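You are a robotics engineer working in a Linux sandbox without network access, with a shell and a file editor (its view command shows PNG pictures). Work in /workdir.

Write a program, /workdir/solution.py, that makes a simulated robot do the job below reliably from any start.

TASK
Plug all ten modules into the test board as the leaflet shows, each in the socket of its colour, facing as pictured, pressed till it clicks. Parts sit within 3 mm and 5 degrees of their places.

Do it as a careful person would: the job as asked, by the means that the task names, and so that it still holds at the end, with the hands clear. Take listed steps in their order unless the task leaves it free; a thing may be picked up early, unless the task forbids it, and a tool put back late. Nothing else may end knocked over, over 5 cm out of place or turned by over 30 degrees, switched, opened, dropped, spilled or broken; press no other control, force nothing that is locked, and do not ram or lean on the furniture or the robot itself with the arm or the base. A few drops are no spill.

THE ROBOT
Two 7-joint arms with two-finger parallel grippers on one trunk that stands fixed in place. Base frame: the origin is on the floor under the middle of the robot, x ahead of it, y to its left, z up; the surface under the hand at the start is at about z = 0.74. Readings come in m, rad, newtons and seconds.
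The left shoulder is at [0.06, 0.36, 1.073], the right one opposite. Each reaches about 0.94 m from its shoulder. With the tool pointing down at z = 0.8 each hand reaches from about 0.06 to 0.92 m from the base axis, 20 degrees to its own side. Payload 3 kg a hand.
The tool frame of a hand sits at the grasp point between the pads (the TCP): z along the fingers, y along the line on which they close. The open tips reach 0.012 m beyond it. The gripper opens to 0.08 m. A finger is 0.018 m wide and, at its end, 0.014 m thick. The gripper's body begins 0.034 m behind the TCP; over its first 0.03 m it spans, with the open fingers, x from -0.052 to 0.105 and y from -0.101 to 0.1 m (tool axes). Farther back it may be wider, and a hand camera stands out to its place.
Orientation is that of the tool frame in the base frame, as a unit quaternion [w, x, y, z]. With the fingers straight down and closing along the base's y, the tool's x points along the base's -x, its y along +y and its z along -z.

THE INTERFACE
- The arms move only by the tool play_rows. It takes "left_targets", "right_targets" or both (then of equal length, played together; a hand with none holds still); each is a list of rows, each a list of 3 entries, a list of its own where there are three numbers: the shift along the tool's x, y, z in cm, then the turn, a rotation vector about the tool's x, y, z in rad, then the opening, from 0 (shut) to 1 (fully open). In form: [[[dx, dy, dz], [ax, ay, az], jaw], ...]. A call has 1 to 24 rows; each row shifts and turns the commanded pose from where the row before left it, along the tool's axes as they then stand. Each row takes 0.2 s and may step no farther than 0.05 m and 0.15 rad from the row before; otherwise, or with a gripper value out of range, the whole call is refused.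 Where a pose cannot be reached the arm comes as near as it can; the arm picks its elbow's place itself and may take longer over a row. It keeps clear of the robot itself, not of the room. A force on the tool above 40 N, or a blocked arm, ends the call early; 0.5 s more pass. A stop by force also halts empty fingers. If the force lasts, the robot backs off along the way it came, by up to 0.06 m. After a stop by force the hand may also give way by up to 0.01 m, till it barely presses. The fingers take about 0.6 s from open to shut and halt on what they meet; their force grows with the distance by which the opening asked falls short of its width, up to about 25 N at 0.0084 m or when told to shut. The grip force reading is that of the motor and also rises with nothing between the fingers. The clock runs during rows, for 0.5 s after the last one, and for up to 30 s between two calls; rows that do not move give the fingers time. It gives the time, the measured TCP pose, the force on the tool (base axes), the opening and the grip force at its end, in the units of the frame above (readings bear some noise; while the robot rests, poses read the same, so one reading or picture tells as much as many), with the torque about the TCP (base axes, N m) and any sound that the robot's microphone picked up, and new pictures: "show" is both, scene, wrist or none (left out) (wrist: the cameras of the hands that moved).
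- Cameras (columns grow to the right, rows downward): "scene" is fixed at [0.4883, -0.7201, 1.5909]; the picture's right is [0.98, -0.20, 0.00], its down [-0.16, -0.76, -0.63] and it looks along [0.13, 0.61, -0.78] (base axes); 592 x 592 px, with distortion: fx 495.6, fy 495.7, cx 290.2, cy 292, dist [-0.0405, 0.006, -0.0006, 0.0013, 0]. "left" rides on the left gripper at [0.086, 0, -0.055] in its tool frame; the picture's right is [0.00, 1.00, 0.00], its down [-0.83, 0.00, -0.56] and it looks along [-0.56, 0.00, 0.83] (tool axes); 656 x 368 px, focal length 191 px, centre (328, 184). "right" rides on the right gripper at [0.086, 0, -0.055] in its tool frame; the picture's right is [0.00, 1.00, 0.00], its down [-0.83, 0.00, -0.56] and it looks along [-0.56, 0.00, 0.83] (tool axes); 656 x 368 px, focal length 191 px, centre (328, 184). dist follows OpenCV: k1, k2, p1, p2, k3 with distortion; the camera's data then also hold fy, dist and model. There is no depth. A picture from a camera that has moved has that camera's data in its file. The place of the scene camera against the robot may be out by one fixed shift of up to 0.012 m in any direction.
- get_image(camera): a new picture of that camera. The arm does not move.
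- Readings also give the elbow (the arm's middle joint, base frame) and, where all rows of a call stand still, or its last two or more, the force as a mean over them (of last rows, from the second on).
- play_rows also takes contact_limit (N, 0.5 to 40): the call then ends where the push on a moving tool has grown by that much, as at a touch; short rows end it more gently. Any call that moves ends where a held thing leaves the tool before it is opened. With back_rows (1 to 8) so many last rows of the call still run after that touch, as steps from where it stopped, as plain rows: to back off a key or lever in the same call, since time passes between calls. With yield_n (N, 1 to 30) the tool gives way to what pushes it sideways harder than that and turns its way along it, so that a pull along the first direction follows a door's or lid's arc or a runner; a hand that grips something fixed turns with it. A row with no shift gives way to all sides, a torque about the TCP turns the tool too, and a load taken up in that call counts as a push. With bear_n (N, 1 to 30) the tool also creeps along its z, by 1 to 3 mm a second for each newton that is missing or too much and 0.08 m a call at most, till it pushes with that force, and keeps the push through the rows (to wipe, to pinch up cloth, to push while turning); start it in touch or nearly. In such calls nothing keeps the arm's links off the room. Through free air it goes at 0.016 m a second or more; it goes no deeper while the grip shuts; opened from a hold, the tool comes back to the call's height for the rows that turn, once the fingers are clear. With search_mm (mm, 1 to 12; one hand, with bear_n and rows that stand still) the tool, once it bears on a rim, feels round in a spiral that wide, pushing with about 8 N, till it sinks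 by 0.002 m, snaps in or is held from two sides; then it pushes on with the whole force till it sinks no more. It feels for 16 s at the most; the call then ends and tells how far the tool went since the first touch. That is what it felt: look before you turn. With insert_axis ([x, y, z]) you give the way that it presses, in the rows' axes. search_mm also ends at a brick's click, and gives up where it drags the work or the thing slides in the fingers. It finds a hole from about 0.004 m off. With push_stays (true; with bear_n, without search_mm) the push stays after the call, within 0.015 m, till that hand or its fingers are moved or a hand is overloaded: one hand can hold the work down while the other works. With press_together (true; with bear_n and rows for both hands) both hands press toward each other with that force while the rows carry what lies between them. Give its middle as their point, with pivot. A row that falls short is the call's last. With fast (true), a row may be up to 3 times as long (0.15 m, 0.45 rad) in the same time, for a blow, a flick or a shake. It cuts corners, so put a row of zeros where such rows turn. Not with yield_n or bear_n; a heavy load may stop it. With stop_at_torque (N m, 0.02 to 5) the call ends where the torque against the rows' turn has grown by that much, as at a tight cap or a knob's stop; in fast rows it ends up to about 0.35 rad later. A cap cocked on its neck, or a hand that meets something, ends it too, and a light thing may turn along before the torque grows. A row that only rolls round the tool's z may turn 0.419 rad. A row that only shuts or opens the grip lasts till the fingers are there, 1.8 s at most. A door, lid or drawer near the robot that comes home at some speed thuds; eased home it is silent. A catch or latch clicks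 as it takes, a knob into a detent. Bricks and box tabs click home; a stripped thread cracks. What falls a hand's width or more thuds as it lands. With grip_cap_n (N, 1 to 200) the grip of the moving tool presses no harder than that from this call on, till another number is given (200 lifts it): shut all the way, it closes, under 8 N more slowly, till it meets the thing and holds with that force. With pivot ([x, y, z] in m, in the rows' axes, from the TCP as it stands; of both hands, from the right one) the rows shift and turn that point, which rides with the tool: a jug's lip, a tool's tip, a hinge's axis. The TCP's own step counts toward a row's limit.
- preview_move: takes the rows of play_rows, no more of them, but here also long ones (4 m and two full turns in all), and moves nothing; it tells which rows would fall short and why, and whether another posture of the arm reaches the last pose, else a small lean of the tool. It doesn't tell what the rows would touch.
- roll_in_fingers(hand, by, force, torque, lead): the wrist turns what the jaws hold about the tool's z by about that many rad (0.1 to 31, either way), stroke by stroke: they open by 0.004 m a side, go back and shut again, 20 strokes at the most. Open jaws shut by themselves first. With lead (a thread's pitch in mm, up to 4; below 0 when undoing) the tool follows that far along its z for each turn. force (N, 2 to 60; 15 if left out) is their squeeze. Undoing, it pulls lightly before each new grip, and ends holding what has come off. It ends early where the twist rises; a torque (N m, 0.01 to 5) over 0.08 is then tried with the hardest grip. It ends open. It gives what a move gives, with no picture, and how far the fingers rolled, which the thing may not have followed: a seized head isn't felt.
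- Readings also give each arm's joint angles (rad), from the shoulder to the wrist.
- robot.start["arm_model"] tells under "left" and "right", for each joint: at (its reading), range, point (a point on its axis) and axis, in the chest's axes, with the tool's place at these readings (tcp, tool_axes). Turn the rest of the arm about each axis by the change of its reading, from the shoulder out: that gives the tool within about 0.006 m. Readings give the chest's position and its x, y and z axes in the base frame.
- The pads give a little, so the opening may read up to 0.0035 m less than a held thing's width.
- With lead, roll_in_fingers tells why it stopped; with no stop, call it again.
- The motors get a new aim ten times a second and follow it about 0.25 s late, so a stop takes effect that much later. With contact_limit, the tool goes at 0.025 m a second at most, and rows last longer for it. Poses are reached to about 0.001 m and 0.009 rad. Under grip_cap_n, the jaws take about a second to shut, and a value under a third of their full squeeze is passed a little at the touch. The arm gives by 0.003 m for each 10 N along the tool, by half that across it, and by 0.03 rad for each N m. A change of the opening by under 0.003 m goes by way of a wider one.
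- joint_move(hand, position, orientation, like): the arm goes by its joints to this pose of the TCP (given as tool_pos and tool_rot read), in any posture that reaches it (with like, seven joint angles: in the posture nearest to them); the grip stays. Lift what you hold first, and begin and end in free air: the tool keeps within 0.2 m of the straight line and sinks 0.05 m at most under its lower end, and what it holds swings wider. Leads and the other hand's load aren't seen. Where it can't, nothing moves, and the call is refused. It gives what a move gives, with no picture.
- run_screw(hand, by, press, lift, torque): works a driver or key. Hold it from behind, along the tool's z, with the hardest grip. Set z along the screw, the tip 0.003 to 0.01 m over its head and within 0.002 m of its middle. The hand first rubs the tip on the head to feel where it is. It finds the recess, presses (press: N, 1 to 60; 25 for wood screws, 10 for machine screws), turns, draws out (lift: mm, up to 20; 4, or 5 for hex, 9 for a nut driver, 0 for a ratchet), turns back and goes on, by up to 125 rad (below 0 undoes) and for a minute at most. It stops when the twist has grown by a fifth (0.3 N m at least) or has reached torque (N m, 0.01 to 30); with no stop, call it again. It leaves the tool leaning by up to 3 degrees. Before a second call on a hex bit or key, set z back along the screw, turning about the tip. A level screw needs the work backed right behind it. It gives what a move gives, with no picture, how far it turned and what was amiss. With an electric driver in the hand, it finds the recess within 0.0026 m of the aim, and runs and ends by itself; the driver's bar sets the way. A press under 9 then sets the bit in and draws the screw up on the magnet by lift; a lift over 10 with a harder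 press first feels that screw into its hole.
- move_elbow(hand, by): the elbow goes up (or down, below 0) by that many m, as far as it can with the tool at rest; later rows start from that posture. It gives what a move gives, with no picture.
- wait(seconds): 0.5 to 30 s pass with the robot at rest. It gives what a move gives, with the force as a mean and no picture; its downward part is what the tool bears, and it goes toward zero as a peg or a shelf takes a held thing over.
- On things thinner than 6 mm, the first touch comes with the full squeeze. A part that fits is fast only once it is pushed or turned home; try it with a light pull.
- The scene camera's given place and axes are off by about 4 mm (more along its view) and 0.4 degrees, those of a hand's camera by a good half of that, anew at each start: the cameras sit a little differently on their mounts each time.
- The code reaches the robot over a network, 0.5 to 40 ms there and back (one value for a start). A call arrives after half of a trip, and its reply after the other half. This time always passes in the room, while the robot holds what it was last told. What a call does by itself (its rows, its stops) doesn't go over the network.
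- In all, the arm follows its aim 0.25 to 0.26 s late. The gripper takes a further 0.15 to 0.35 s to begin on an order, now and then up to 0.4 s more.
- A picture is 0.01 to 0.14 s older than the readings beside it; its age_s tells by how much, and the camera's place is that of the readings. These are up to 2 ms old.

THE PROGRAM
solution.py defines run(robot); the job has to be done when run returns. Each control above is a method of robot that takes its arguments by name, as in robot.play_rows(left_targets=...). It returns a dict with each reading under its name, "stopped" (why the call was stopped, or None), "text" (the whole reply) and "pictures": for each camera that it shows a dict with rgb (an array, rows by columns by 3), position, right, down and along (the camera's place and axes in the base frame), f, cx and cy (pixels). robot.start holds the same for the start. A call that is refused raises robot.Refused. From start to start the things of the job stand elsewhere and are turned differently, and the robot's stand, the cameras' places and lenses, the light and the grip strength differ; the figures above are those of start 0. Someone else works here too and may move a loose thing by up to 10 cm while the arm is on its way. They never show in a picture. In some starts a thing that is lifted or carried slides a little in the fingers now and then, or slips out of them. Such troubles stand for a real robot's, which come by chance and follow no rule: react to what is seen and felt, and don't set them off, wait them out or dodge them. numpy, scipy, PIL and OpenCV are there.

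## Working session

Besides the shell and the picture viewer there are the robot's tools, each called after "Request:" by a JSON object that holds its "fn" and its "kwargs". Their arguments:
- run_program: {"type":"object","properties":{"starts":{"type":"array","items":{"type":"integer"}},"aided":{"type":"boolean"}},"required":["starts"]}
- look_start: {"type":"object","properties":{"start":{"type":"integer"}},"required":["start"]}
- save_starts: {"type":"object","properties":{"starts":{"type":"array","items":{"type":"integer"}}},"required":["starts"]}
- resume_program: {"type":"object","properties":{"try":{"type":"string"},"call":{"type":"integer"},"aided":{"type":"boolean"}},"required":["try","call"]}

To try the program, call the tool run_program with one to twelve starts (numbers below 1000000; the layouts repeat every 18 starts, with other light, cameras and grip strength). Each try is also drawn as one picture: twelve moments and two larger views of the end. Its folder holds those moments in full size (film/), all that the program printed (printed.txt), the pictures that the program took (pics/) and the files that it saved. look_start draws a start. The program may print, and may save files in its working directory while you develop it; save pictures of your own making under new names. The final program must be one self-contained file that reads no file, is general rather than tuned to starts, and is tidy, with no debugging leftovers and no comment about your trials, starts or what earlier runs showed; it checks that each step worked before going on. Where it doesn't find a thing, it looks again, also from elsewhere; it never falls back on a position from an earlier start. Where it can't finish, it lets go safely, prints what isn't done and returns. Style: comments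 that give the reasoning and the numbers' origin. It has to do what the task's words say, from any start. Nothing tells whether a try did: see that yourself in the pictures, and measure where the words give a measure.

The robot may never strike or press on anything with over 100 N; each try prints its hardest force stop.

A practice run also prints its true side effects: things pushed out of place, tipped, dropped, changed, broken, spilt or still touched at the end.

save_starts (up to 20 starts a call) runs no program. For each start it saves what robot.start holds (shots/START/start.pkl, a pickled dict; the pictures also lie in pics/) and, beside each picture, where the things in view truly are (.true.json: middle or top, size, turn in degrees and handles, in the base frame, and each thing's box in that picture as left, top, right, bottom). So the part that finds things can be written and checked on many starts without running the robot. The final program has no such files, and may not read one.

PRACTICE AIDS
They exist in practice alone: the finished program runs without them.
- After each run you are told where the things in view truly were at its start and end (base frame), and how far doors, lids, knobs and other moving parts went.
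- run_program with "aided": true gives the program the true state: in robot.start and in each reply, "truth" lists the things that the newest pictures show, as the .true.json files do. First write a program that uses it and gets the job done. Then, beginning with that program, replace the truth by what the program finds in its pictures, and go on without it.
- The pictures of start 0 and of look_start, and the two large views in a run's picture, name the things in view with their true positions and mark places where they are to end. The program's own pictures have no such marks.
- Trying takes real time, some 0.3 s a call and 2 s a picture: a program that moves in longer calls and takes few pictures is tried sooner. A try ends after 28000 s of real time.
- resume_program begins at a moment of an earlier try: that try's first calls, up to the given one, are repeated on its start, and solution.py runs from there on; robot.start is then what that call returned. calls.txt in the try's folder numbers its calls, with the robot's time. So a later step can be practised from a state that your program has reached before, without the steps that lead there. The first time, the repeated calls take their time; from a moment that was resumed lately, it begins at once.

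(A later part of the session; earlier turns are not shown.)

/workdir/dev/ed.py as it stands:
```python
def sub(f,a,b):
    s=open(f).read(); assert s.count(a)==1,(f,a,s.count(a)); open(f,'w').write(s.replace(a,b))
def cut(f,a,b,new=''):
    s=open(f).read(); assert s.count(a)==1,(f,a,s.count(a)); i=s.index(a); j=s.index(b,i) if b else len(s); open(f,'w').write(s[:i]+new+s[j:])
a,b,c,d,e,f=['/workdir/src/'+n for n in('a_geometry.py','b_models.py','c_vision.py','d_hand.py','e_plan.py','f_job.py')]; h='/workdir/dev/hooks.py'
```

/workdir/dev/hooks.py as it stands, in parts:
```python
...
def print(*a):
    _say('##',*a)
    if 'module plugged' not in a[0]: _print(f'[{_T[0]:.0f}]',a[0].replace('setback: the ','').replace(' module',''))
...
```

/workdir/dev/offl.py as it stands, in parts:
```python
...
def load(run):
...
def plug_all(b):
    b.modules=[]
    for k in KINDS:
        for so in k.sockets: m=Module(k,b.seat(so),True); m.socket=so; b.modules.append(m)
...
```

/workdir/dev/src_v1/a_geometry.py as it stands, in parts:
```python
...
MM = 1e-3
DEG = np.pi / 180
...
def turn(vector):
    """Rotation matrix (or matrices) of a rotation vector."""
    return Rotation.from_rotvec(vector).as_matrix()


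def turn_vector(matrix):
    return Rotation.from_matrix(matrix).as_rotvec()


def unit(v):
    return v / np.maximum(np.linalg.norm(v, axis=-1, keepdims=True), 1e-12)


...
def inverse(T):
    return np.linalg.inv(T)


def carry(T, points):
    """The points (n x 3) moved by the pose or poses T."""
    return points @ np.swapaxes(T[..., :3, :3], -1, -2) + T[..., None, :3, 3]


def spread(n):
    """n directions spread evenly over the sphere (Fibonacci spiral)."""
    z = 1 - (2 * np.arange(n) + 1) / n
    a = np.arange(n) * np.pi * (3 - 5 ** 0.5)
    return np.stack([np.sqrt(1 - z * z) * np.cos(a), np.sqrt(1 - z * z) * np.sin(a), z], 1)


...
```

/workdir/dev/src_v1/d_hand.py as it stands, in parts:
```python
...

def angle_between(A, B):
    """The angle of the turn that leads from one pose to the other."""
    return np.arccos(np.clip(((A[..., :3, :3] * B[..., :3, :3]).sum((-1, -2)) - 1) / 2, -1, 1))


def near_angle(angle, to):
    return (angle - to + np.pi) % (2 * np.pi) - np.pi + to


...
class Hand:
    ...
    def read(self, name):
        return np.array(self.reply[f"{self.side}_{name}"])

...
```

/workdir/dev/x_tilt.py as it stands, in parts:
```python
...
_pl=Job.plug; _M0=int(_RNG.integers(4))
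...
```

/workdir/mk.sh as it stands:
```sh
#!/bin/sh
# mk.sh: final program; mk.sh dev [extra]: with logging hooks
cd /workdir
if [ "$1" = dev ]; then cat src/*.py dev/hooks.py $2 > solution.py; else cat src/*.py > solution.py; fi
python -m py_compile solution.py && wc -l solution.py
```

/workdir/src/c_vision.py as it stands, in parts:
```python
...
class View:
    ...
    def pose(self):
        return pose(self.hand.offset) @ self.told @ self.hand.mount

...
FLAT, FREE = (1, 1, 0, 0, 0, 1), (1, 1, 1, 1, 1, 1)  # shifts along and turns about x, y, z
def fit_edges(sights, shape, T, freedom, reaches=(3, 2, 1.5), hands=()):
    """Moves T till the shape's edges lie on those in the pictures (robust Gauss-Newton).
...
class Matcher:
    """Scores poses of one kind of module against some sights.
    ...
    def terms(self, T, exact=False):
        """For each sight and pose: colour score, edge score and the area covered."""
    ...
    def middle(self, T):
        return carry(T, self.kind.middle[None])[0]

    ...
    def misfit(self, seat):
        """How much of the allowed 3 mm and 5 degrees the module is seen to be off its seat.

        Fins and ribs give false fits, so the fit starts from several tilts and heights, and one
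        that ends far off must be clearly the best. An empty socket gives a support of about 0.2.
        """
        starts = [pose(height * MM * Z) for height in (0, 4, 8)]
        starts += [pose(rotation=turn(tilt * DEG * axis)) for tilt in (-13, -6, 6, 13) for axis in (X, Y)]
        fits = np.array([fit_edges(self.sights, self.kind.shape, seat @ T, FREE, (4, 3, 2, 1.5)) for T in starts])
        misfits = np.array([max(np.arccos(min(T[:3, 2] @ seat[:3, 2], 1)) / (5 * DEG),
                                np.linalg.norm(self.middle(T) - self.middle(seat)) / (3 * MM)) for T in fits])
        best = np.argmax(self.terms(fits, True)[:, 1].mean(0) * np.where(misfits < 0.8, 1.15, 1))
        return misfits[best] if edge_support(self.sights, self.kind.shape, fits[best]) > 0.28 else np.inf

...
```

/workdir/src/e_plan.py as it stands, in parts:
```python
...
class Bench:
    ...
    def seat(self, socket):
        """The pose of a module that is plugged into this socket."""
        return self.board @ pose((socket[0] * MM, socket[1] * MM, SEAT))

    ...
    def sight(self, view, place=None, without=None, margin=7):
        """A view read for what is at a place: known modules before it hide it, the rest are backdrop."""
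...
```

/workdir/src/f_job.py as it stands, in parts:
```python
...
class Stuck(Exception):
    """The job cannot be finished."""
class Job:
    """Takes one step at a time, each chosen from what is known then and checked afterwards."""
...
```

```bash
cd /workdir && cat > dev/t_yaw.py <<'E'
from offl import *
import pickle
def fitbest(M,seat,twists=()):
    starts = [pose(height * MM * Z) for height in (0, 4, 8)]
    starts += [pose(rotation=turn(tilt * DEG * axis)) for tilt in (-13, -6, 6, 13) for axis in (X, Y)]
    fits = np.array([fit_edges(M.sights, M.kind.shape, seat @ T, FREE, (4, 3, 2, 1.5)) for T in starts])
    mis = np.array([max(angle_between(T,seat) / (5 * DEG), np.linalg.norm(M.middle(T) - M.middle(seat)) / (3 * MM)) for T in fits])
    best = np.argmax(M.terms(fits, True)[:, 1].mean(0) * np.where(mis < 0.8, 1.15, 1))
    return mis[best], np.degrees(turn_vector((inverse(seat)@fits[best])[:3,:3]))
sides = np.array([(np.sin(z) * np.cos(a), np.sin(z) * np.sin(a), np.cos(z)) for z in np.radians([25, 40, 52]) for a in np.arange(12) * 30 * DEG])
for run in sys.argv[1:]:
    b,V=load(run); plug_all(b); allm=list(b.modules); ids=sorted(V)
    def aimed(v,m):
        d=v.eye-m.middle; return 0.135<np.linalg.norm(d)<0.19 and np.linalg.norm(np.cross(sides,d),axis=1).min()<4*MM and (sides@unit(d)).max()>0.999
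    checks=[]
    for m in allm:
        hits=[k for k in range(22,len(ids)-2) if all(aimed(V[ids[k+j]],m) for j in range(3))]
        if hits: checks.append((hits[0],m))
    b.modules=[]; out=[]
    for k,m in sorted(checks,key=lambda c:c[0]):
        b.modules.append(m); S=[b.sight(V[i],m.middle,m,3) for i in ids[k:k+3]]
        mis,tv=fitbest(Matcher(m.kind,S),m.pose); out.append(f"{m.kind.name[:3]} {mis:.2f} ({tv[0]:.1f},{tv[1]:.1f},{tv[2]:.1f})")
    print(run,'check',' | '.join(out),flush=True)
    b.modules=allm; halves = carry(b.board, np.array([(-50, 0, 35), (50, 0, 35)]) * MM)
    class P: pass
    p=P(); p.middle=halves[0]
    hits=[k for k in range(len(ids)-30,len(ids)-5) if all(aimed(V[ids[k+j]],p) for j in range(3))]
    if hits:
        k=hits[0]; out=[]
        for m in allm:
            S=[b.sight(V[i],m.middle,m,3) for i in ids[k:k+6]]
            mis,tv=fitbest(Matcher(m.kind,S),m.pose); out.append(f"{m.kind.name[:3]} {mis:.2f} ({tv[0]:.1f},{tv[1]:.1f},{tv[2]:.1f})")
        print(run,'final',' | '.join(out),flush=True)
E
cd dev; (python t_yaw.py 026_start312 026_start313 026_start314 > /tmp/y1.txt 2>&1 &  python t_yaw.py 026_start315 026_start316 026_start317 > /tmp/y2.txt 2>&1; wait); cat /tmp/y1.txt /tmp/y2.txt
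```

```text
026_start312 check blu 0.33 (-0.8,-0.1,-0.9) | blu 0.43 (-0.2,0.2,0.3) | blu 0.39 (-1.2,0.1,-0.3) | blu 0.59 (-2.9,-0.1,-0.3) | bla 0.22 (0.2,0.3,1.0) | tea 0.13 (-0.6,-0.2,0.0) | bei 0.17 (0.2,-0.0,0.4) | pur 0.15 (-0.3,0.5,0.4) | whi 0.12 (0.3,-0.2,0.3) | yel 0.33 (-0.3,1.6,-0.4)
026_start312 final blu 0.37 (0.1,-0.5,-0.4) | blu 0.39 (-0.1,-0.4,0.7) | blu 0.40 (-0.1,0.1,-0.4) | blu 0.54 (-1.5,0.5,-0.5) | bla 0.25 (-0.3,-0.1,0.6) | tea 0.15 (-0.7,-0.1,-0.1) | bei 0.14 (-0.2,0.6,0.0) | pur 0.22 (0.0,0.3,-0.1) | whi 0.20 (0.6,-0.8,0.1) | yel 0.15 (0.4,-0.1,0.5)
026_start313 check blu 0.43 (-0.9,0.1,0.0) | blu 0.34 (-0.4,0.1,-0.8) | pur 0.16 (0.5,0.6,-0.0) | whi 0.18 (0.3,-0.3,0.3) | yel 0.13 (0.6,0.2,-0.2)
026_start314 check blu 0.75 (-3.7,0.7,-0.1) | blu 0.33 (-0.6,0.3,-0.4) | blu 0.59 (-2.9,0.6,0.0) | blu 0.39 (-1.0,-0.1,-0.3) | bla 0.18 (-0.5,0.2,0.3) | tea 0.29 (-1.3,-0.5,0.3) | bei 0.10 (0.4,-0.3,0.0) | pur 0.23 (0.6,0.9,-0.3) | whi 0.20 (-0.2,-0.1,0.1)
026_start314 final blu 0.36 (-0.7,0.0,0.6) | blu 0.42 (-1.3,0.2,-0.0) | blu 0.42 (-1.2,0.0,0.4) | blu 0.43 (-0.9,0.1,0.6) | bla 0.31 (0.4,0.4,0.5) | tea 0.33 (-1.6,-0.2,0.1) | bei 0.19 (0.9,0.0,-0.4) | pur 0.16 (-0.1,0.5,-0.1) | whi 0.21 (-0.0,-0.9,0.0) | yel 0.33 (-0.2,0.9,1.4)
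026_start315 check blu 0.48 (-2.4,0.5,0.0) | blu 0.39 (-0.6,-0.1,-0.4) | blu 0.52 (-2.4,0.2,0.2) | blu 0.39 (1.6,0.8,-0.2) | bla 0.50 (-1.1,0.2,2.2) | tea 0.35 (-1.7,0.1,-0.5) | bei 0.24 (-0.1,-0.1,0.0) | pur 0.27 (-1.2,0.6,0.4) | whi 0.23 (-0.6,-0.7,-0.6) | yel 0.32 (1.3,0.7,-0.4)
026_start315 final blu 0.36 (-0.8,-0.3,0.7) | blu 0.35 (1.5,0.0,-0.9) | blu 0.63 (0.0,-1.0,-1.7) | blu 0.58 (1.0,-0.0,-0.6) | bla 0.36 (0.6,-0.3,-1.1) | tea 0.31 (-0.7,0.0,-0.5) | bei 0.25 (0.0,0.6,0.1) | pur 0.25 (-0.8,0.8,0.1) | whi 0.23 (-0.8,-0.4,-0.7) | yel 0.44 (2.0,-0.7,0.6)
026_start316 check blu 0.71 (-3.3,-0.0,1.3) | blu 0.32 (-0.9,0.5,0.8) | blu 0.29 (0.3,0.1,-0.2) | blu 0.56 (2.6,-0.7,-0.8) | bla 0.34 (-0.9,-0.2,-1.4) | tea 0.17 (-0.3,-0.0,0.6) | bei 0.22 (1.0,-0.4,0.2) | pur 0.15 (0.3,0.6,-0.4) | whi 0.16 (0.0,-0.2,-0.0) | yel 0.13 (-0.1,0.3,-0.6)
026_start316 final blu 0.50 (-2.3,-0.9,0.2) | blu 0.32 (-0.4,0.1,-0.7) | blu 0.62 (3.0,-0.9,-0.3) | blu 0.27 (-0.5,0.4,0.1) | bla 0.30 (0.7,-0.2,1.2) | tea 0.17 (0.0,0.4,0.7) | bei 0.42 (1.1,1.8,0.3) | pur 0.25 (0.7,0.7,-0.8) | whi 0.37 (-1.6,-0.6,-0.6) | yel 0.14 (0.5,0.3,-0.4)
026_start317 check blu 0.30 (-0.5,0.1,0.6) | blu 0.35 (-0.1,-0.2,0.1) | blu 0.37 (-1.2,-0.1,-0.3) | bla 0.30 (0.3,-0.0,-0.0) | tea 0.12 (0.5,-0.2,-0.2) | bei 0.22 (1.1,0.2,0.0) | pur 0.19 (-0.1,0.4,-0.4) | whi 0.19 (-0.3,-0.6,-0.4)
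026_start317 final blu 0.39 (-0.7,-0.4,-0.2) | blu 0.38 (-0.7,-0.2,-0.5) | blu 0.39 (-0.8,-1.4,-1.1) | blu 0.42 (-1.3,1.4,1.0) | bla 0.29 (0.3,-0.2,-0.3) | tea 0.12 (0.2,-0.2,-0.2) | bei 0.17 (0.7,0.3,-0.4) | pur 0.29 (0.0,1.4,-0.2) | whi 0.19 (-0.5,-0.2,-0.1) | yel 0.34 (1.3,1.1,0.0)
```

```bash
cd /workdir/dev && cat x_tilt.py; python - <<'E'
from ed import *
sub(c,"""        misfits = np.array([max(np.arccos(min(T[:3, 2] @ seat[:3, 2], 1)) / (5 * DEG),
                                np.linalg.norm(self.middle(T) - self.middle(seat)) / (3 * MM)) for T in fits])
""","""        shifts = np.array([np.linalg.norm(self.middle(T) - self.middle(seat)) for T in fits])
        misfits = np.maximum(shifts / (3 * MM), angle_between(fits, seat) / (5 * DEG))
""")
sub(c,"""        Fins and ribs give false fits, so the fit starts from several tilts and heights, and one
""","""        Both tilt and twist count: the black module is round and can roll between the pads.
        Fins and ribs give false fits, so the fit starts from several tilts and heights, and one
""")
s=open(d).read()
i=s.index('def angle_between'); j=s.index('def near_angle')
blk=s[i:j]; open(d,'w').write(s[:i]+s[j:])
sub(a,"def spread(n):",blk+"def spread(n):")
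E
cat > x_twist.py <<'E'
_RNG=np.random.default_rng(int(_tm.time()*1e3)%100000); _DONE=set(); _pl=Job.plug
def _plug(j,h,so):
    if h.load.kind.name=='black' and 'black' not in _DONE:
        _DONE.add('black'); a=_RNG.choice([-1,1])*_RNG.uniform(5,9); h.grip=pose(rotation=turn(Z*a*DEG))@h.grip; print(f'DEV twist {a:.1f}')
    return _pl(j,h,so)
Job.plug=_plug
_pn=Job.plug_next
def _plug_next(j,kind):
    if kind.name=='teal': raise Stuck('dev end')
    return _pn(j,kind)
Job.plug_next=_plug_next
E
cd .. && ./mk.sh dev dev/x_twist.py && python -c "import solution"
```

```text
_RNG=np.random.default_rng(int(_tm.time()*1e3)%100000); _K=[0]
def _tl(h,seat):
    h.look(); t=[t for t in _TR if t['name'].split()[0]==h.kindname and max(t['size'])<0.05]
    t=min(t,key=lambda t:np.linalg.norm(np.array(t['centre'])-seat[:3,3]))
    return f"{t.get('tilt')}"
def _bear2(h,force,most=9*MM,until_click=False):
    start=h.pose[:3,3]; slant=Z+0.3*unit((start-h.shoulder)*(1,1,0))
    for _ in range(14):
        felt=h.read('contact_force')
        if abs(felt[2]-force)<2 or abs(h.pose[2,3]-start[2])>most or until_click and h.clicked: break
        want=np.clip((h.aim[:3,3]-h.pose[:3,3])/MM*5,-6,6)
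        step=slant*np.clip(0.6*(felt[2]-force),-4,4)+0.3*(felt+want)*(1,1,0)
        h.play([pose(step*MM)@h.pose],rest=2)
def _push(h,search):
    seat=h.seat; h.clicked=False; aim=h.aim; out=[]
    h.play(rest=8, bear_n=10 if h.mode%2 else PUSH, search_mm=search, insert_axis=(-h.pose[2, :3]).tolist())
    off=lambda:_r((h.pose[:3,3]-aim[:3,3])*1e3)
    bear=(lambda *a,**k:_bear2(h,*a,**k)) if h.mode>1 else h.bear
    out+=['D' if h.clicked else '-',off(),_tl(h,seat)]
    if not h.clicked:
        bear(PRESS, until_click=True); out+=['click' if h.clicked else 'NOCLICK',off(),_tl(h,seat)]
    bear(PUSH,most=2*MM); out+=['press',off()]
    h.bear(0)
    _say('TILT',h.side[0],'ax',int(abs(h.grip[1,1])>.5),'mode',h.mode,*out)
    return h.clicked
Hand.push_in=_push
_pl=Job.plug; _M0=int(_RNG.integers(4))
def _plug(j,h,so):
    h.kindname=h.load.kind.name; h.seat=j.bench.seat(so); h.grip=pose(np.r_[_RNG.normal(size=2)*0.4*MM,0])@h.grip; h.aim=h.seat@h.grip; h.mode=(_M0+_K[0])%4; _K[0]+=1
    _pl(j,h,so); _say('TILTEND',_tl(h,h.seat))
Job.plug=_plug
_g=grips
def grips(kind,axis):
    G,a,o=_g(kind,axis)
    return (G,a*0+50,o) if axis==1 and _K[0] and kind.name=='yellow' else (G,a,o)
Job.confirm=lambda *a:None
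_step=Job.step
def _st(j):
    b=j.bench; Y_=KINDS[-1]
    if not b.fixtures or any(h.load for h in j.hands) or j.leads: return _step(j)
    if _K[0]>=13 or _T[0]>1400: return True
    for m in b.plugged():
        m.socket=None; m.sure=True
        if not j.carry_out(j.planner.plug_plans(m,Y_.sockets)): print('no replug'); return True
        return False
    if not b.loose(Y_): return _step(j)
    j.plug_next(Y_); return False
Job.step=_st
1970 solution.py
```

Request:
{"fn": "run_program", "kwargs": {"starts": [313,312,314,315,316], "aided": true}}

```text
start 313: the program ran to its end; ended at 2261 s after 1187 calls; force stops 0; side effects: none; picture: runs/027_start313/film.png
truly, at the start (base frame, m): blue speed module middle [0.448, -0.022, 0.758], turned 103.0 degrees; blue speed module middle [0.822, -0.096, 0.758], turned 84.0 degrees; blue speed module middle [0.505, 0.023, 0.758], turned 38.0 degrees; blue speed module middle [0.458, 0.229, 0.758], turned 91.0 degrees; teal flight module middle [0.507, -0.334, 0.754], turned 23.0 degrees; beige satellite module middle [0.828, -0.148, 0.751], turned -54.0 degrees; white radio module middle [0.709, 0.044, 0.749], turned 7.0 degrees; purple video module middle [0.534, -0.174, 0.752], turned -153.0 degrees; black filter module middle [0.609, -0.398, 0.764], turned -84.0 degrees; yellow power plug middle [0.794, -0.245, 0.758], turned -87.0 degrees; module holder middle [0.666, -0.363, 0.748], turned -89.0 degrees; speed module holder middle [0.64, 0.177, 0.748], turned -90.0 degrees
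truly, at the end (base frame, m): blue speed module middle [0.703, -0.05, 0.775], turned -90.0 degrees; blue speed module middle [0.703, -0.17, 0.775], turned -90.0 degrees; blue speed module middle [0.703, -0.01, 0.775], turned -90.0 degrees; blue speed module middle [0.703, -0.13, 0.775], turned -90.0 degrees; teal flight module middle [0.507, -0.334, 0.754], turned 23.0 degrees; beige satellite module middle [0.828, -0.148, 0.751], turned -54.0 degrees; white radio module middle [0.439, 0.081, 0.759], turned -120.0 degrees; purple video module middle [0.534, -0.174, 0.752], turned -153.0 degrees; black filter module middle [0.703, -0.09, 0.775], turned -85.0 degrees; yellow power plug middle [0.794, -0.245, 0.758], turned -87.0 degrees; module holder middle [0.666, -0.363, 0.748], turned -89.0 degrees; speed module holder middle [0.64, 0.177, 0.748], turned -90.0 degrees; green stock bin middle [0.98, 0.49, 0.775], turned -86.0 degrees
[677] blue has left the fingers
[818] blue has left the fingers
[1112] blue has left the fingers
[1482] blue has left the fingers
[1670] blue has left the fingers
[1838] blue has left the fingers
[2176] DEV twist 5.5
[2250] not finished (dev end); not plugged: teal, beige, purple, white, yellow
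end t=2261 calls 1187 pics 225 real 1646 cpu 327 rss 457

start 312: the program ran to its end; ended at 1205 s after 666 calls; force stops 0; side effects: none; picture: runs/027_start312/film.png
truly, at the start (base frame, m): blue speed module middle [0.704, 0.397, 0.758], turned 177.0 degrees; blue speed module middle [0.513, -0.066, 0.758], turned 82.0 degrees; blue speed module middle [0.807, -0.004, 0.758], turned -114.0 degrees; blue speed module middle [0.547, 0.286, 0.764], turned -121.0 degrees; teal flight module middle [0.662, -0.199, 0.76], turned -103.0 degrees; beige satellite module middle [0.641, -0.058, 0.757], turned 71.0 degrees; white radio module middle [0.459, 0.133, 0.758], turned 39.0 degrees; purple video module middle [0.729, -0.059, 0.758], turned -141.0 degrees; black filter module middle [0.811, -0.052, 0.758], turned 89.0 degrees; yellow power plug middle [0.53, 0.006, 0.758], turned 110.0 degrees; module holder middle [0.615, -0.239, 0.748], turned -86.0 degrees; speed module holder middle [0.555, 0.291, 0.748], turned -92.0 degrees
truly, at the end (base frame, m): blue speed module middle [0.703, 0.02, 0.775], turned -90.0 degrees; blue speed module middle [0.703, 0.1, 0.775], turned -90.0 degrees; blue speed module middle [0.703, -0.02, 0.775], turned -90.0 degrees; blue speed module middle [0.703, 0.14, 0.775], turned -90.0 degrees; teal flight module middle [0.662, -0.199, 0.76], turned -103.0 degrees; beige satellite module middle [0.641, -0.058, 0.757], turned 71.0 degrees; white radio module middle [0.459, 0.133, 0.758], turned 39.0 degrees; purple video module middle [0.729, -0.059, 0.758], turned -141.0 degrees; black filter module middle [0.703, 0.06, 0.775], turned -90.0 degrees; yellow power plug middle [0.53, 0.006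, 0.758], turned 110.0 degrees; speed module holder middle [0.555, 0.291, 0.748], turned -92.0 degrees; module holder middle [0.615, -0.239, 0.748], turned -86.0 degrees
[906] DEV twist 6.6
[978] black does not sit well in its socket
[1196] not finished (dev end); not plugged: teal, beige, purple, white, yellow
end t=1205 calls 666 pics 130 real 892 cpu 142 rss 451

start 314: the program ran to its end; ended at 835 s after 467 calls; force stops 0; side effects: none; picture: runs/027_start314/film.png
truly, at the start (base frame, m): blue speed module middle [0.657, 0.344, 0.764], turned 178.0 degrees; blue speed module middle [0.8, 0.381, 0.758], turned -2.0 degrees; blue speed module middle [0.48, 0.261, 0.758], turned -161.0 degrees; blue speed module middle [0.795, 0.101, 0.758], turned 54.0 degrees; teal flight module middle [0.677, -0.215, 0.76], turned -15.0 degrees; beige satellite module middle [0.678, 0.172, 0.756], turned 136.0 degrees; white radio module middle [0.752, -0.281, 0.764], turned 141.0 degrees; purple video module middle [0.513, -0.019, 0.752], turned 162.0 degrees; black filter module middle [0.533, -0.197, 0.764], turned 30.0 degrees; yellow power plug middle [0.738, -0.114, 0.764], turned 54.0 degrees; speed module holder middle [0.639, 0.322, 0.748], turned -95.0 degrees; module holder middle [0.645, -0.214, 0.748], turned -79.0 degrees; leaflet middle [0.979, 0.006, 0.873], turned -91.0 degrees
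truly, at the end (base frame, m): blue speed module middle [0.703, 0.1, 0.775], turned -91.0 degrees; blue speed module middle [0.703, -0.02, 0.775], turned -90.0 degrees; blue speed module middle [0.703, 0.14, 0.775], turned -90.0 degrees; blue speed module middle [0.703, 0.02, 0.775], turned -90.0 degrees; teal flight module middle [0.677, -0.215, 0.76], turned -15.0 degrees; beige satellite module middle [0.441, 0.06, 0.751], turned -90.0 degrees; white radio module middle [0.752, -0.281, 0.764], turned 141.0 degrees; purple video module middle [0.513, -0.019, 0.752], turned 162.0 degrees; black filter module middle [0.703, 0.06, 0.775], turned -84.0 degrees; yellow power plug middle [0.738, -0.114, 0.764], turned 54.0 degrees; speed module holder middle [0.639, 0.322, 0.748], turned -95.0 degrees; module holder middle [0.645, -0.214, 0.748], turned -79.0 degrees
[755] DEV twist 7.3
[824] not finished (dev end); not plugged: teal, beige, purple, white, yellow
end t=835 calls 467 pics 99 real 627 cpu 109 rss 412

start 315: the program ran to its end; ended at 1280 s after 697 calls; force stops 0; side effects: none; picture: runs/027_start315/film.png
truly, at the start (base frame, m): blue speed module middle [0.592, 0.19, 0.758], turned 41.0 degrees; blue speed module middle [0.826, 0.177, 0.758], turned 85.0 degrees; blue speed module middle [0.805, 0.336, 0.758], turned -166.0 degrees; blue speed module middle [0.652, 0.478, 0.758], turned -12.0 degrees; teal flight module middle [0.667, -0.09, 0.754], turned 178.0 degrees; beige satellite module middle [0.571, 0.001, 0.751], turned -41.0 degrees; white radio module middle [0.855, 0.104, 0.758], turned -125.0 degrees; purple video module middle [0.834, -0.042, 0.752], turned -9.0 degrees; black filter module middle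 [0.724, -0.229, 0.754], turned 74.0 degrees; yellow power plug middle [0.773, -0.197, 0.764], turned 171.0 degrees; module holder middle [0.737, -0.242, 0.748], turned -102.0 degrees; speed module holder middle [0.69, 0.327, 0.748], turned -90.0 degrees
truly, at the end (base frame, m): blue speed module middle [0.753, 0.14, 0.775], turned -89.0 degrees; blue speed module middle [0.753, -0.02, 0.775], turned -90.0 degrees; blue speed module middle [0.753, 0.02, 0.775], turned -90.0 degrees; blue speed module middle [0.753, 0.1, 0.775], turned -90.0 degrees; teal flight module middle [0.667, -0.09, 0.754], turned 178.0 degrees; beige satellite module middle [0.571, 0.001, 0.751], turned -41.0 degrees; white radio module middle [0.48, -0.04, 0.759], turned 150.0 degrees; purple video module middle [0.834, -0.042, 0.752], turned -9.0 degrees; black filter module middle [0.753, 0.06, 0.775], turned -91.0 degrees; yellow power plug middle [0.773, -0.197, 0.764], turned 171.0 degrees; speed module holder middle [0.69, 0.327, 0.748], turned -90.0 degrees; module holder middle [0.737, -0.242, 0.748], turned -102.0 degrees
[963] DEV twist 8.4
[1038] black does not sit well in its socket
[1273] not finished (dev end); not plugged: teal, beige, purple, white, yellow
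end t=1280 calls 697 pics 136 real 899 cpu 156 rss 438

start 316: the program ran to its end; ended at 1509 s after 788 calls; force stops 0; side effects: none; picture: runs/027_start316/film.png
truly, at the start (base frame, m): blue speed module middle [0.733, 0.17, 0.764], turned -34.0 degrees; blue speed module middle [0.851, -0.034, 0.758], turned -57.0 degrees; blue speed module middle [0.823, 0.354, 0.758], turned -88.0 degrees; blue speed module middle [0.833, 0.017, 0.758], turned 33.0 degrees; teal flight module middle [0.424, -0.267, 0.754], turned -114.0 degrees; beige satellite module middle [0.631, -0.081, 0.757], turned -173.0 degrees; white radio module middle [0.633, -0.413, 0.758], turned -107.0 degrees; purple video module middle [0.927, -0.323, 0.752], turned -132.0 degrees; black filter module middle [0.608, -0.147, 0.747], turned -46.0 degrees; yellow power plug middle [0.753, -0.219, 0.752], turned -83.0 degrees; speed module holder middle [0.728, 0.194, 0.748], turned -86.0 degrees; module holder middle [0.713, -0.271, 0.748], turned -89.0 degrees
truly, at the end (base frame, m): blue speed module middle [0.753, 0.04, 0.775], turned -90.0 degrees; blue speed module middle [0.753, -0.12, 0.775], turned -90.0 degrees; blue speed module middle [0.753, 0.0, 0.775], turned -90.0 degrees; blue speed module middle [0.753, -0.081, 0.775], turned -90.0 degrees; teal flight module middle [0.424, -0.267, 0.754], turned -114.0 degrees; beige satellite module middle [0.631, -0.081, 0.757], turned -173.0 degrees; white radio module middle [0.633, -0.413, 0.758], turned -107.0 degrees; purple video module middle [0.439, -0.039, 0.752], turned -90.0 degrees; black filter module middle [0.753, -0.04, 0.775], turned -84.0 degrees; yellow power plug middle [0.519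, 0.02, 0.758], turned -136.0 degrees; module holder middle [0.713, -0.271, 0.748], turned -89.0 degrees; speed module holder middle [0.728, 0.194, 0.748], turned -86.0 degrees
[393] black is not where it was
[463] yellow has left the fingers
[521] purple has left the fingers
[566] black is not where it was
[640] yellow has left the fingers
[730] black is not where it was
[871] black is not where it was
[1003] black is not where it was
[1447] DEV twist 6.8
[1499] not finished (dev end); not plugged: teal, beige, purple, white, yellow
end t=1509 calls 788 pics 149 real 1082 cpu 192 rss 497
```

```bash
cd /workdir; for s in 312 313 314 315 316; do echo == $s; grep -E "sits .* black|seated black|inhand black|lifted black|PICK black|DEV" runs/027_start$s/log.txt; done; echo; grep -E "PICK|left the|lifted" runs/027_start313/log.txt
```

```text
== 312
[ 803.5] PICK black right cost 1.0 axis 0 w 13 pitch 20 lean 20 [0.0, 2.0, 26.0] open 29 socket None goal [0.8088, -0.0517, 0.766]
[ 825.2] lifted black TRUE d[-0.3, 0.5, -0.4] yaw0 tilt0/2
[ 844.7] inhand black TRUE d[1.0, 0.3, -0.5] yaw-0 tilt0/2
[ 885.7] PICK black left cost 0.6 axis 1 w 13 pitch 0 lean 0 [-2.0, 0.0, 26.0] open 29 socket (0, 42) goal [0.4383, 0.0017, 0.766]
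[ 905.7] lifted black TRUE d[-0.8, -0.3, 0.2] yaw-0 tilt0/1
[ 905.7] ## DEV twist 6.6
[ 917.6] inhand black TRUE d[-0.1, 0.5, 0.4] yaw-7 tilt0/0
[ 945.3] seated black TRUE d[-1.5, -0.2, -0.7] yaw-5 tilt0/0
[ 959.8] sits 1.17 black 3 ([0.0, 0.6, 0.4], [-0.1, -0.0, 5.2]) 0.58 TRUE d[-1.5, -0.2, -0.7] yaw-5 tilt0/0
[ 978.3] sits 0.85 black 7 ([0.1, 0.6, 0.6], [-0.1, -0.2, 4.2]) 0.56 TRUE d[-1.5, -0.2, -0.7] yaw-5 tilt0/0
[1042.2] PICK black left cost 0.6 axis 1 w 13 pitch 0 lean 0 [2.0, 0.0, 24.0] open 29 socket None goal [0.7023, 0.0578, 0.78]
[1071.4] lifted black TRUE d[-0.2, 0.2, -0.8] yaw-0 tilt0/0
[1084.1] inhand black TRUE d[-0.4, 0.2, -0.2] yaw0 tilt0/0
[1120.4] PICK black left cost 0.6 axis 1 w 13 pitch 0 lean 0 [-2.0, 0.0, 26.0] open 29 socket (0, 42) goal [0.4394, 0.0017, 0.766]
[1146.4] lifted black TRUE d[-0.7, -0.1, -0.1] yaw-0 tilt0/0
[1153.7] inhand black TRUE d[-0.8, 0.4, 0.6] yaw0 tilt0/0
[1179.2] seated black TRUE d[-1.5, -0.2, -0.7] yaw-0 tilt0/0
[1195.7] sits 0.45 black 3 ([0.1, 0.8, 0.2], [0.1, 0.1, 2.3]) 0.59 TRUE d[-1.5, -0.2, -0.7] yaw-0 tilt0/0
== 313
[2148.8] PICK black right cost 0.6 axis 1 w 13 pitch 0 lean 0 [-2.0, 0.0, 26.0] open 29 socket (0, 42) goal [0.6102, -0.3957, 0.772]
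[2176.1] lifted black TRUE d[-0.3, 0.1, 0.1] yaw-0 tilt0/0
[2176.1] ## DEV twist 5.5
[2188.5] inhand black TRUE d[0.3, 0.2, -0.2] yaw-6 tilt0/0
[2209.2] seated black TRUE d[0.0, 0.1, -0.7] yaw-5 tilt0/0
[2225.9] sits 0.68 black 3 ([0.1, 0.8, 0.4], [0.1, -0.3, 3.4]) 0.59 TRUE d[0.0, 0.1, -0.7] yaw-5 tilt0/0
[2250.3] sits 0.62 black 7 ([0.1, 0.7, 0.4], [0.0, -0.3, 3.0]) 0.58 TRUE d[0.0, 0.1, -0.7] yaw-5 tilt0/0
== 314
[ 729.6] PICK black left cost 1.0 axis 1 w 13 pitch 0 lean 0 [2.0, 0.0, 26.0] open 29 socket (0, 42) goal [0.5352, -0.1955, 0.772]
[ 755.1] lifted black TRUE d[0.2, 1.0, -0.3] yaw-1 tilt0/0
[ 755.1] ## DEV twist 7.3
[ 766.6] inhand black TRUE d[-0.3, 0.2, 0.2] yaw-8 tilt0/0
[ 788.6] seated black TRUE d[-0.5, 0.1, -0.7] yaw-6 tilt0/0
[ 805.9] sits 0.78 black 3 ([0.0, 0.6, 0.2], [-0.2, -0.1, 4.3]) 0.54 TRUE d[-0.5, 0.1, -0.7] yaw-6 tilt0/0
[ 824.4] sits 0.75 black 7 ([-0.0, 0.7, 0.5], [-0.2, 0.0, 3.8]) 0.51 TRUE d[-0.5, 0.1, -0.7] yaw-6 tilt0/0
== 315
[ 474.8] PICK black right cost 9.2 axis 1 w 13 pitch 90 lean 6 [10.0, -0.0, 22.0] open 29 socket None goal [0.7259, -0.2242, 0.7626]
[ 493.2] lifted black TRUE d[0.5, 0.3, -0.6] yaw24 tilt96/93
[ 514.8] inhand black TRUE d[0.2, 0.4, -0.6] yaw-61 tilt90/87
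[ 553.9] PICK black left cost 5.1 axis 1 w 13 pitch 65 lean 30 [12.0, 0.0, 32.0] open 29 socket None goal [0.4842, 0.0687, 0.7582]
[ 573.5] lifted black TRUE d[-0.5, 1.0, -0.3] yaw-44 tilt95/94
[ 588.4] inhand black TRUE d[-0.9, 0.2, 0.9] yaw5 tilt0/1
[ 939.1] PICK black left cost 0.7 axis 1 w 13 pitch 0 lean 0 [2.0, 0.0, 30.0] open 29 socket (0, 42) goal [0.4194, 0.0397, 0.77]
[ 962.7] lifted black TRUE d[-0.3, 0.9, 0.3] yaw-1 tilt0/0
[ 962.7] ## DEV twist 8.4
[ 972.0] inhand black TRUE d[-0.4, 0.9, 0.3] yaw-9 tilt0/0
[ 995.8] seated black TRUE d[-0.7, 0.6, -0.7] yaw-7 tilt0/0
[1005.9] sits 0.59 black 3 ([-0.0, -0.3, 0.6], [-1.5, -0.1, 2.6]) 0.45 TRUE d[-0.7, 0.6, -0.7] yaw-7 tilt0/0
[1037.9] sits 0.99 black 7 ([0.3, 0.2, 0.8], [-0.8, -0.4, 5.1]) 0.42 TRUE d[-0.7, 0.6, -0.7] yaw-7 tilt0/0
[1098.7] PICK black left cost 0.6 axis 1 w 13 pitch 0 lean 0 [2.0, 0.0, 24.0] open 29 socket None goal [0.7534, 0.0588, 0.78]
[1128.1] lifted black TRUE d[-0.5, 0.7, -0.8] yaw-0 tilt0/0
[1139.3] inhand black TRUE d[-1.1, 0.3, -1.1] yaw-0 tilt0/0
[1174.1] PICK black left cost 0.6 axis 1 w 13 pitch 0 lean 0 [-2.0, 0.0, 26.0] open 29 socket (0, 42) goal [0.4805, 0.0618, 0.766]
[1194.9] lifted black TRUE d[-0.2, 0.4, 0.3] yaw1 tilt0/0
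[1206.9] inhand black TRUE d[-0.5, 0.1, 0.3] yaw1 tilt0/0
[1229.4] seated black TRUE d[-0.7, 0.6, -0.7] yaw1 tilt0/0
[1240.0] sits 0.72 black 3 ([0.2, 0.0, 0.6], [-0.8, 0.1, -3.5]) 0.46 TRUE d[-0.7, 0.6, -0.7] yaw1 tilt0/0
[1272.9] sits 0.27 black 7 ([0.1, 0.2, 0.6], [-0.6, 0.0, -0.6]) 0.43 TRUE d[-0.7, 0.6, -0.7] yaw1 tilt0/0
== 316
[ 378.3] PICK black left cost 4.8 axis 0 w 13 pitch 60 lean 31 [0.0, 12.0, 30.0] open 21 socket None goal [0.5989, -0.156, 0.7586]
[ 552.3] PICK black left cost 4.9 axis 0 w 13 pitch 60 lean 31 [-0.0, -12.0, 30.0] open 21 socket None goal [0.5983, -0.1559, 0.7581]
[ 720.9] PICK black left cost 4.9 axis 0 w 13 pitch 60 lean 31 [0.0, 12.0, 30.0] open 21 socket None goal [0.5987, -0.156, 0.7585]
[ 847.6] PICK black left cost 5.1 axis 0 w 13 pitch 60 lean 31 [0.0, 12.0, 30.0] open 21 socket None goal [0.5985, -0.1554, 0.7584]
[ 993.0] PICK black left cost 4.8 axis 0 w 13 pitch 60 lean 31 [0.0, 12.0, 30.0] open 21 socket None goal [0.5986, -0.1556, 0.7586]
[1048.8] PICK black left cost 5.0 axis 0 w 13 pitch 60 lean 32 [0.0, 12.0, 30.0] open 21 socket None goal [0.5986, -0.1561, 0.7581]
[1064.9] lifted black TRUE d[-0.7, -0.4, -0.7] yaw0 tilt92/91
[1077.3] inhand black TRUE d[-1.2, -0.7, 0.1] yaw-0 tilt0/0
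[1426.7] PICK black right cost 0.6 axis 1 w 13 pitch 0 lean 0 [0.0, 0.0, 28.0] open 29 socket (0, 42) goal [0.4809, 0.1019, 0.768]
[1446.6] lifted black TRUE d[0.3, 0.9, 0.2] yaw-1 tilt0/0
[1446.6] ## DEV twist 6.8
[1458.8] inhand black TRUE d[0.1, 1.0, 0.2] yaw-7 tilt0/0
[1480.3] seated black TRUE d[-1.3, -0.1, -0.7] yaw-6 tilt0/0
[1499.1] sits 0.49 black 3 ([0.1, 0.6, 0.4], [-0.6, -0.2, 2.3]) 0.57 TRUE d[-1.3, -0.1, -0.7] yaw-6 tilt0/0

[ 377.4] PICK white left cost 9.7 axis 0 w 28 pitch 90 lean 22 [-0.0, -10.0, 14.0] open 44 socket None goal [0.7102, 0.0427, 0.7604]
[ 399.8] lifted white TRUE d[-0.1, -0.1, -0.2] yaw1 tilt112/110
[ 470.1] PICK white right cost 5.0 axis 0 w 28 pitch 55 lean 36 [-0.0, -12.0, 22.0] open 44 socket None goal [0.4436, -0.1267, 0.759]
[ 497.1] lifted white TRUE d[-0.4, 0.3, 0.0] yaw1 tilt91/90
[ 559.0] PICK blue left cost 0.7 axis 1 w 12 pitch 0 lean 0 [0.0, 0.0, 26.0] open 28 socket (-80, 42) goal [0.5049, 0.0237, 0.766]
[ 587.7] lifted blue TRUE d[-0.3, -0.1, -0.4] yaw0 tilt0/0
[ 649.0] PICK blue right cost 0.9 axis 0 w 30 pitch 5 lean 5 [0.0, 2.0, 30.0] open 46 socket (80, 42) goal [0.4469, -0.0225, 0.77]
[ 673.4] lifted blue TRUE d[1.2, -0.8, -0.7] yaw-0 tilt0/2
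[ 676.6]   c348 r 24r  [0.4736, -0.0356, 0.8512] F [0.3, -0.2, -0.7] w 0.0 stopped in row 13 (right hand): the held thing left the tool; the commanded pose is now the measured one
[ 676.6] ## setback: the blue module has left the fingers
[ 711.5] PICK blue left cost 4.5 axis 0 w 30 pitch 40 lean 48 [0.0, 12.0, 30.0] open 46 socket None goal [0.4879, -0.0201, 0.7588]
[ 733.9] lifted blue TRUE d[0.6, 0.4, 0.7] yaw0 tilt88/90
[ 793.0] PICK blue right cost 0.5 axis 1 w 12 pitch 0 lean 0 [0.0, 0.0, 26.0] open 28 socket (80, 42) goal [0.5012, -0.0001, 0.766]
[ 814.7] lifted blue TRUE d[-0.7, -0.1, -0.4] yaw-0 tilt0/0
[ 818.5]   c425 r 17r  [0.7033, -0.1677, 0.8464] F [-0.2, -0.5, 0.5] w 0.0 stopped in row 17 (right hand): the held thing left the tool; the commanded pose is now the measured one
[ 818.5] ## setback: the blue module has left the fingers
[ 907.2] PICK blue right cost 11.3 axis 0 w 30 pitch 75 lean 15 [-0.0, -12.0, 20.0] open 46 socket None goal [0.7947, -0.0504, 0.7579]
[ 933.7] lifted blue TRUE d[0.4, 0.5, -0.2] yaw0 tilt90/90
[ 995.1] PICK blue left cost 4.0 axis 0 w 30 pitch 60 lean 30 [-0.0, -12.0, 30.0] open 46 socket None goal [0.5085, 0.0058, 0.7578]
[1019.5] lifted blue TRUE d[-0.0, 0.6, -0.7] yaw0 tilt90/90
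[1086.3] PICK blue right cost 0.5 axis 1 w 12 pitch 0 lean 0 [0.0, 0.0, 26.0] open 28 socket (80, 42) goal [0.5006, -0.0007, 0.766]
[1108.6] lifted blue TRUE d[0.7, -0.4, 0.0] yaw-0 tilt0/1
[1112.5]   c569 r 17r  [0.7024, -0.1711, 0.8432] F [-0.3, 0.4, 0.5] w 0.0 stopped in row 17 (right hand): the held thing left the tool; the commanded pose is now the measured one
[1112.5] ## setback: the blue module has left the fingers
[1212.8] PICK blue left cost 11.4 axis 0 w 30 pitch 90 lean 19 [0.0, 14.0, 30.0] open 38 socket None goal [0.6259, -0.1365, 0.7804]
[1236.8] lifted blue TRUE d[1.0, 0.9, 0.2] yaw-1 tilt88/90
[1288.7] PICK blue left cost 3.7 axis 0 w 30 pitch 60 lean 28 [0.0, 10.0, 30.0] open 46 socket None goal [0.5071, 0.0042, 0.757]
[1308.2] lifted blue TRUE d[0.1, 0.5, 0.5] yaw-0 tilt88/90
[1370.4] PICK blue right cost 0.5 axis 1 w 12 pitch 0 lean 0 [0.0, 0.0, 26.0] open 28 socket (-40, 42) goal [0.4414, -0.0194, 0.766]
[1394.1] lifted blue TRUE d[-0.6, 0.5, 0.2] yaw-0 tilt0/0
[1459.4] PICK blue left cost 1.6 axis 0 w 30 pitch 10 lean 10 [-0.0, -2.0, 28.0] open 46 socket (40, 42) goal [0.4604, 0.2291, 0.768]
[1476.6] lifted blue TRUE d[0.1, 0.8, 0.0] yaw-0 tilt0/0
[1482.0] ## setback: the blue module has left the fingers
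[1483.0]   c763 l 4r {'contact_limit': 6} [0.5906, 0.0339, 0.8494] F [-0.2, 0.4, -0.3] w 0.0 stopped in row 3 (left hand): the held thing left the tool; the commanded pose is now the measured one
[1547.9] PICK blue left cost 3.2 axis 0 w 30 pitch 45 lean 27 [-0.0, -12.0, 26.0] open 46 socket None goal [0.6047, 0.0849, 0.763]
[1579.1] lifted blue TRUE d[-0.1, 0.5, -0.6] yaw-0 tilt72/73
[1643.4] PICK blue right cost 0.5 axis 1 w 12 pitch 0 lean 0 [0.0, 0.0, 26.0] open 28 socket (80, 42) goal [0.501, -0.0009, 0.766]
[1666.8] lifted blue TRUE d[0.1, -0.1, -0.3] yaw0 tilt1/1
[1669.9]   c861 r 17r  [0.6616, -0.1364, 0.8437] F [0.8, -1.0, -1.0] w 0.0 stopped in row 13 (right hand): the held thing left the tool; the commanded pose is now the measured one
[1669.9] ## setback: the blue module has left the fingers
[1751.2] PICK blue right cost 4.6 axis 0 w 30 pitch 40 lean 48 [0.0, 12.0, 30.0] open 46 socket None goal [0.5167, -0.0154, 0.759]
[1783.3] lifted blue TRUE d[-0.3, 0.3, 0.2] yaw-0 tilt88/90
[1817.6] PICK blue right cost 0.5 axis 1 w 12 pitch 0 lean 0 [0.0, 0.0, 26.0] open 28 socket (40, 42) goal [0.4783, -0.0174, 0.766]
[1835.5] lifted blue TRUE d[0.5, -0.5, 0.3] yaw0 tilt0/1
[1838.5]   c951 r 19r  [0.6023, -0.079, 0.8435] F [1.2, -2.6, -2.1] w 0.0003 stopped in row 12 (right hand): the held thing left the tool; the commanded pose is now the measured one
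[1838.5] ## setback: the blue module has left the fingers
[1922.6] PICK blue right cost 0.5 axis 1 w 12 pitch 0 lean 0 [0.0, 0.0, 26.0] open 28 socket (40, 42) goal [0.5048, -0.0297, 0.766]
[1948.6] lifted blue TRUE d[0.6, -0.5, 0.4] yaw0 tilt0/0
[2003.0] PICK blue right cost 1.4 axis 0 w 30 pitch 20 lean 20 [0.0, 4.0, 34.0] open 46 socket None goal [0.8186, -0.0955, 0.774]
[2026.2] lifted blue TRUE d[0.1, -0.8, -0.2] yaw1 tilt0/0
[2076.9] PICK blue right cost 0.5 axis 1 w 12 pitch 0 lean 0 [0.0, 0.0, 26.0] open 28 socket (80, 42) goal [0.5012, 0.0007, 0.766]
[2099.8] lifted blue TRUE d[-0.1, -0.1, -0.1] yaw0 tilt0/1
[2148.8] PICK black right cost 0.6 axis 1 w 13 pitch 0 lean 0 [-2.0, 0.0, 26.0] open 29 socket (0, 42) goal [0.6102, -0.3957, 0.772]
[2176.1] lifted black TRUE d[-0.3, 0.1, 0.1] yaw-0 tilt0/0
```

```bash
cd /workdir && grep -E "confirms.*black" runs/027_start316/log.txt; echo; grep -h -E "confirms False" runs/02[0-7]*/log.txt | cut -c1-150 | head -60; echo; for f in runs/0*/log.txt; do grep -E "(lifted|inhand|seated) black" $f | tail -3 | sed -E 's/.*(lifted|inhand|seated) black TRUE d\[[^]]*\] yaw(-?[0-9]+).*/\1 \2/' | tr '\n' ' '; echo $f | cut -c6-18; done | grep seated; cat dev/off.py | head -40
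```

```text
[ 393.2] confirms False black off [1.1] [-0.4] 0.72 TRUE d[-0.5, -0.4, -0.2] yaw1 tilt91/91
[ 565.9] confirms False black off [0.4] [-0.4] 0.6 TRUE d[-0.9, -0.6, -0.7] yaw180 tilt91/91
[ 730.3] confirms False black off [0.3] [-0.5] 0.73 TRUE d[-0.7, -0.3, -0.3] yaw0 tilt91/91
[ 871.0] confirms False black off [0.9] [-0.4] 0.73 TRUE d[-0.4, -0.3, -0.4] yaw0 tilt91/91
[1003.4] confirms False black off [0.4] [-0.7] 0.74 TRUE d[-0.5, -0.2, -0.2] yaw0 tilt91/91
[1440.6] confirms True black off [0.5] [2.3] 0.64 TRUE d[-1.1, -0.1, 0.0] yaw-1 tilt0/0

[2042.2] confirms False beige off [0.7] [-0.2] 0.56 TRUE d[0.6, -0.9, 0.4] yaw-0 tilt179/180
[ 948.3] confirms False black off [1.6] [2.7] 0.31 TRUE d[-65.1, 41.9, -13.4] yaw154 tilt91/0
[1623.4] confirms False black off [2.0] [-3.0] 0.09 TRUE d[20.5, -94.6, -0.9] yaw171 tilt91/91
[ 960.0] confirms False blue off [1.1] [-2.9] 0.17 TRUE d[16.9, 18.4, 12.0] yaw178 tilt0/90
[1930.0] confirms False black off [0.3] [-0.1] 0.62 TRUE d[-0.4, -0.8, 0.4] yaw31 tilt93/94
[ 360.4] confirms False blue off [0.1] [2.9] 0.34 TRUE d[0.3, 1.1, 0.8] yaw0 tilt88/90
[ 496.4] confirms False blue off [0.2] [2.8] 0.3 TRUE d[0.3, 1.3, 0.8] yaw-0 tilt88/90
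[1054.8] confirms False blue off [3.6] [1.3] 0.53 TRUE d[1.2, 0.4, 0.0] yaw1 tilt0/0
[ 898.6] confirms False blue off [1.8] [2.2] 0.31 TRUE d[-0.5, 0.6, 0.4] yaw0 tilt87/90
[1252.7] confirms False blue off [1.9] [-1.4] 0.12 TRUE d[8.3, 5.0, 12.0] yaw143 tilt0/90
[1566.8] confirms False black off [1.2] [0.7] 0.33 TRUE d[0.5, 0.4, 0.1] yaw92 tilt95/94
[ 443.8] confirms False yellow off [1.1] [0.2] 0.47 TRUE d[0.5, -0.5, 0.3] yaw-0 tilt0/0
[ 544.0] confirms False yellow off [2.2] [0.2] 0.5 TRUE d[0.5, -0.5, 0.3] yaw-0 tilt0/0
[ 551.0] confirms False yellow off [1.5] [0.2] 0.53 TRUE d[-0.3, -0.6, -0.7] yaw-0 tilt0/0
[ 839.0] confirms False yellow off [1.4] [0.2] 0.54 TRUE d[-0.3, -0.6, -0.7] yaw-0 tilt0/1
[1435.6] confirms False purple off [0.7] [-3.0] 0.02 TRUE d[113.7, -150.5, 0.0] yaw-3 tilt0/0
[1030.2] confirms False beige off [0.8] [-2.9] 0.02 TRUE d[-233.2, -179.2, 0.0] yaw139 tilt0/0
[1518.1] confirms False white off [1.8] [-3.0] 0.0 TRUE d[-319.4, 77.4, -0.5] yaw150 tilt0/48
[ 391.9] confirms False black off [1.0] [-2.7] 0.07 TRUE d[57.7, -37.0, -0.2] yaw-177 tilt90/91
[1262.7] confirms False beige off [0.6] [-2.7] 0.05 TRUE d[230.8, -120.5, 6.5] yaw-53 tilt6/0
[1076.5] confirms False teal off [0.7] [-3.0] 0.0 TRUE d[-145.4, 375.6, -6.0] yaw-149 tilt0/0
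[1113.2] confirms False teal off [0.7] [-3.0] 0.0 TRUE d[-122.8, 66.2, -6.0] yaw65 tilt0/0
[1152.3] confirms False white off [2.3] [-3.0] 0.01 TRUE d[143.6, -356.4, -0.5] yaw-49 tilt0/0
[1843.0] confirms False white off [0.9] [-3.0] 0.01 TRUE d[59.6, 79.9, -0.5] yaw-0 tilt0/0
[ 393.2] confirms False black off [1.1] [-0.4] 0.72 TRUE d[-0.5, -0.4, -0.2] yaw1 tilt91/91
[ 565.9] confirms False black off [0.4] [-0.4] 0.6 TRUE d[-0.9, -0.6, -0.7] yaw180 tilt91/91
[ 730.3] confirms False black off [0.3] [-0.5] 0.73 TRUE d[-0.7, -0.3, -0.3] yaw0 tilt91/91
[ 871.0] confirms False black off [0.9] [-0.4] 0.73 TRUE d[-0.4, -0.3, -0.4] yaw0 tilt91/91
[1003.4] confirms False black off [0.4] [-0.7] 0.74 TRUE d[-0.5, -0.2, -0.2] yaw0 tilt91/91

lifted 1 inhand 1 seated 1 014_start180/
lifted -2 inhand -1 seated -2 014_start186/
lifted 1 inhand 1 seated 1 014_start188/
lifted -0 inhand -0 seated -0 014_start192/
lifted -1 inhand -1 seated -1 014_start194/
lifted 0 inhand 0 seated 1 014_start196/
lifted 1 inhand 1 seated 1 014_start197/
lifted 3 inhand 3 seated 3 018_start199/
lifted 0 inhand -0 seated 0 018_start202/
lifted 1 inhand 1 seated 1 018_start203/
lifted -0 inhand -0 seated 0 018_start205/
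lifted -0 inhand -1 seated -1 018_start207/
lifted 1 inhand 2 seated 1 018_start208/
lifted 0 inhand 1 seated 0 018_start209/
lifted -1 inhand -1 seated -1 019_start212/
lifted -1 inhand -0 seated -0 019_start213/
lifted 2 inhand 2 seated 1 019_start215/
lifted -2 inhand -2 seated -2 019_start218/
lifted 0 inhand -0 seated -0 019_start220/
lifted -2 inhand -2 seated -1 019_start222/
lifted 0 inhand 0 seated 1 020_start234/
lifted 0 inhand 0 seated -0 020_start236/
lifted 0 inhand -0 seated -0 020_start237/
lifted -0 inhand 0 seated -0 020_start246/
lifted 0 inhand 1 seated 1 020_start247/
lifted 2 inhand 2 seated 3 020_start249/
lifted 0 inhand -0 seated -0 021_start254/
lifted -0 inhand -0 seated -0 021_start258/
lifted -2 inhand -2 seated -2 021_start260/
lifted 1 inhand 1 seated 1 021_start266/
lifted 2 inhand 1 seated 1 021_start269/
lifted -0 inhand 0 seated -0 025_start295/
lifted 0 inhand 0 seated -0 025_start297/
lifted -0 inhand -1 seated -1 025_start298/
lifted 2 inhand 2 seated 2 025_start300/
lifted 0 inhand 0 seated -0 025_start301/
lifted -0 inhand 0 seated -0 027_start312/
lifted -0 inhand -6 seated -5 027_start313/
lifted -1 inhand -8 seated -6 027_start314/
lifted 1 inhand 1 seated 1 027_start315/
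lifted -1 inhand -7 seated -6 027_start316/
from env import *
for s in sorted(runs()):
    f=f'cache/fix{s}.pkl'
    if not os.path.exists(f): continue
    F=pickle.load(open(f,'rb')); M=pickle.load(open(f'cache/mod{s}.pkl','rb'))
    e=np.array([terr(t,K[n],T[0])[0] for t,n,T,r in M]); y=np.array([t['centre'][1] for t,n,T,r in M])
    print(s,[(h['offset']*1e3).round(1).tolist() for h in F['hands'].values()],[(h['mount'][:3,3]*1e3).round(1).tolist() for h in F['hands'].values()],'L',np.median(e[y>0],0).round(1),'R',np.median(e[y<0],0).round(1))
```

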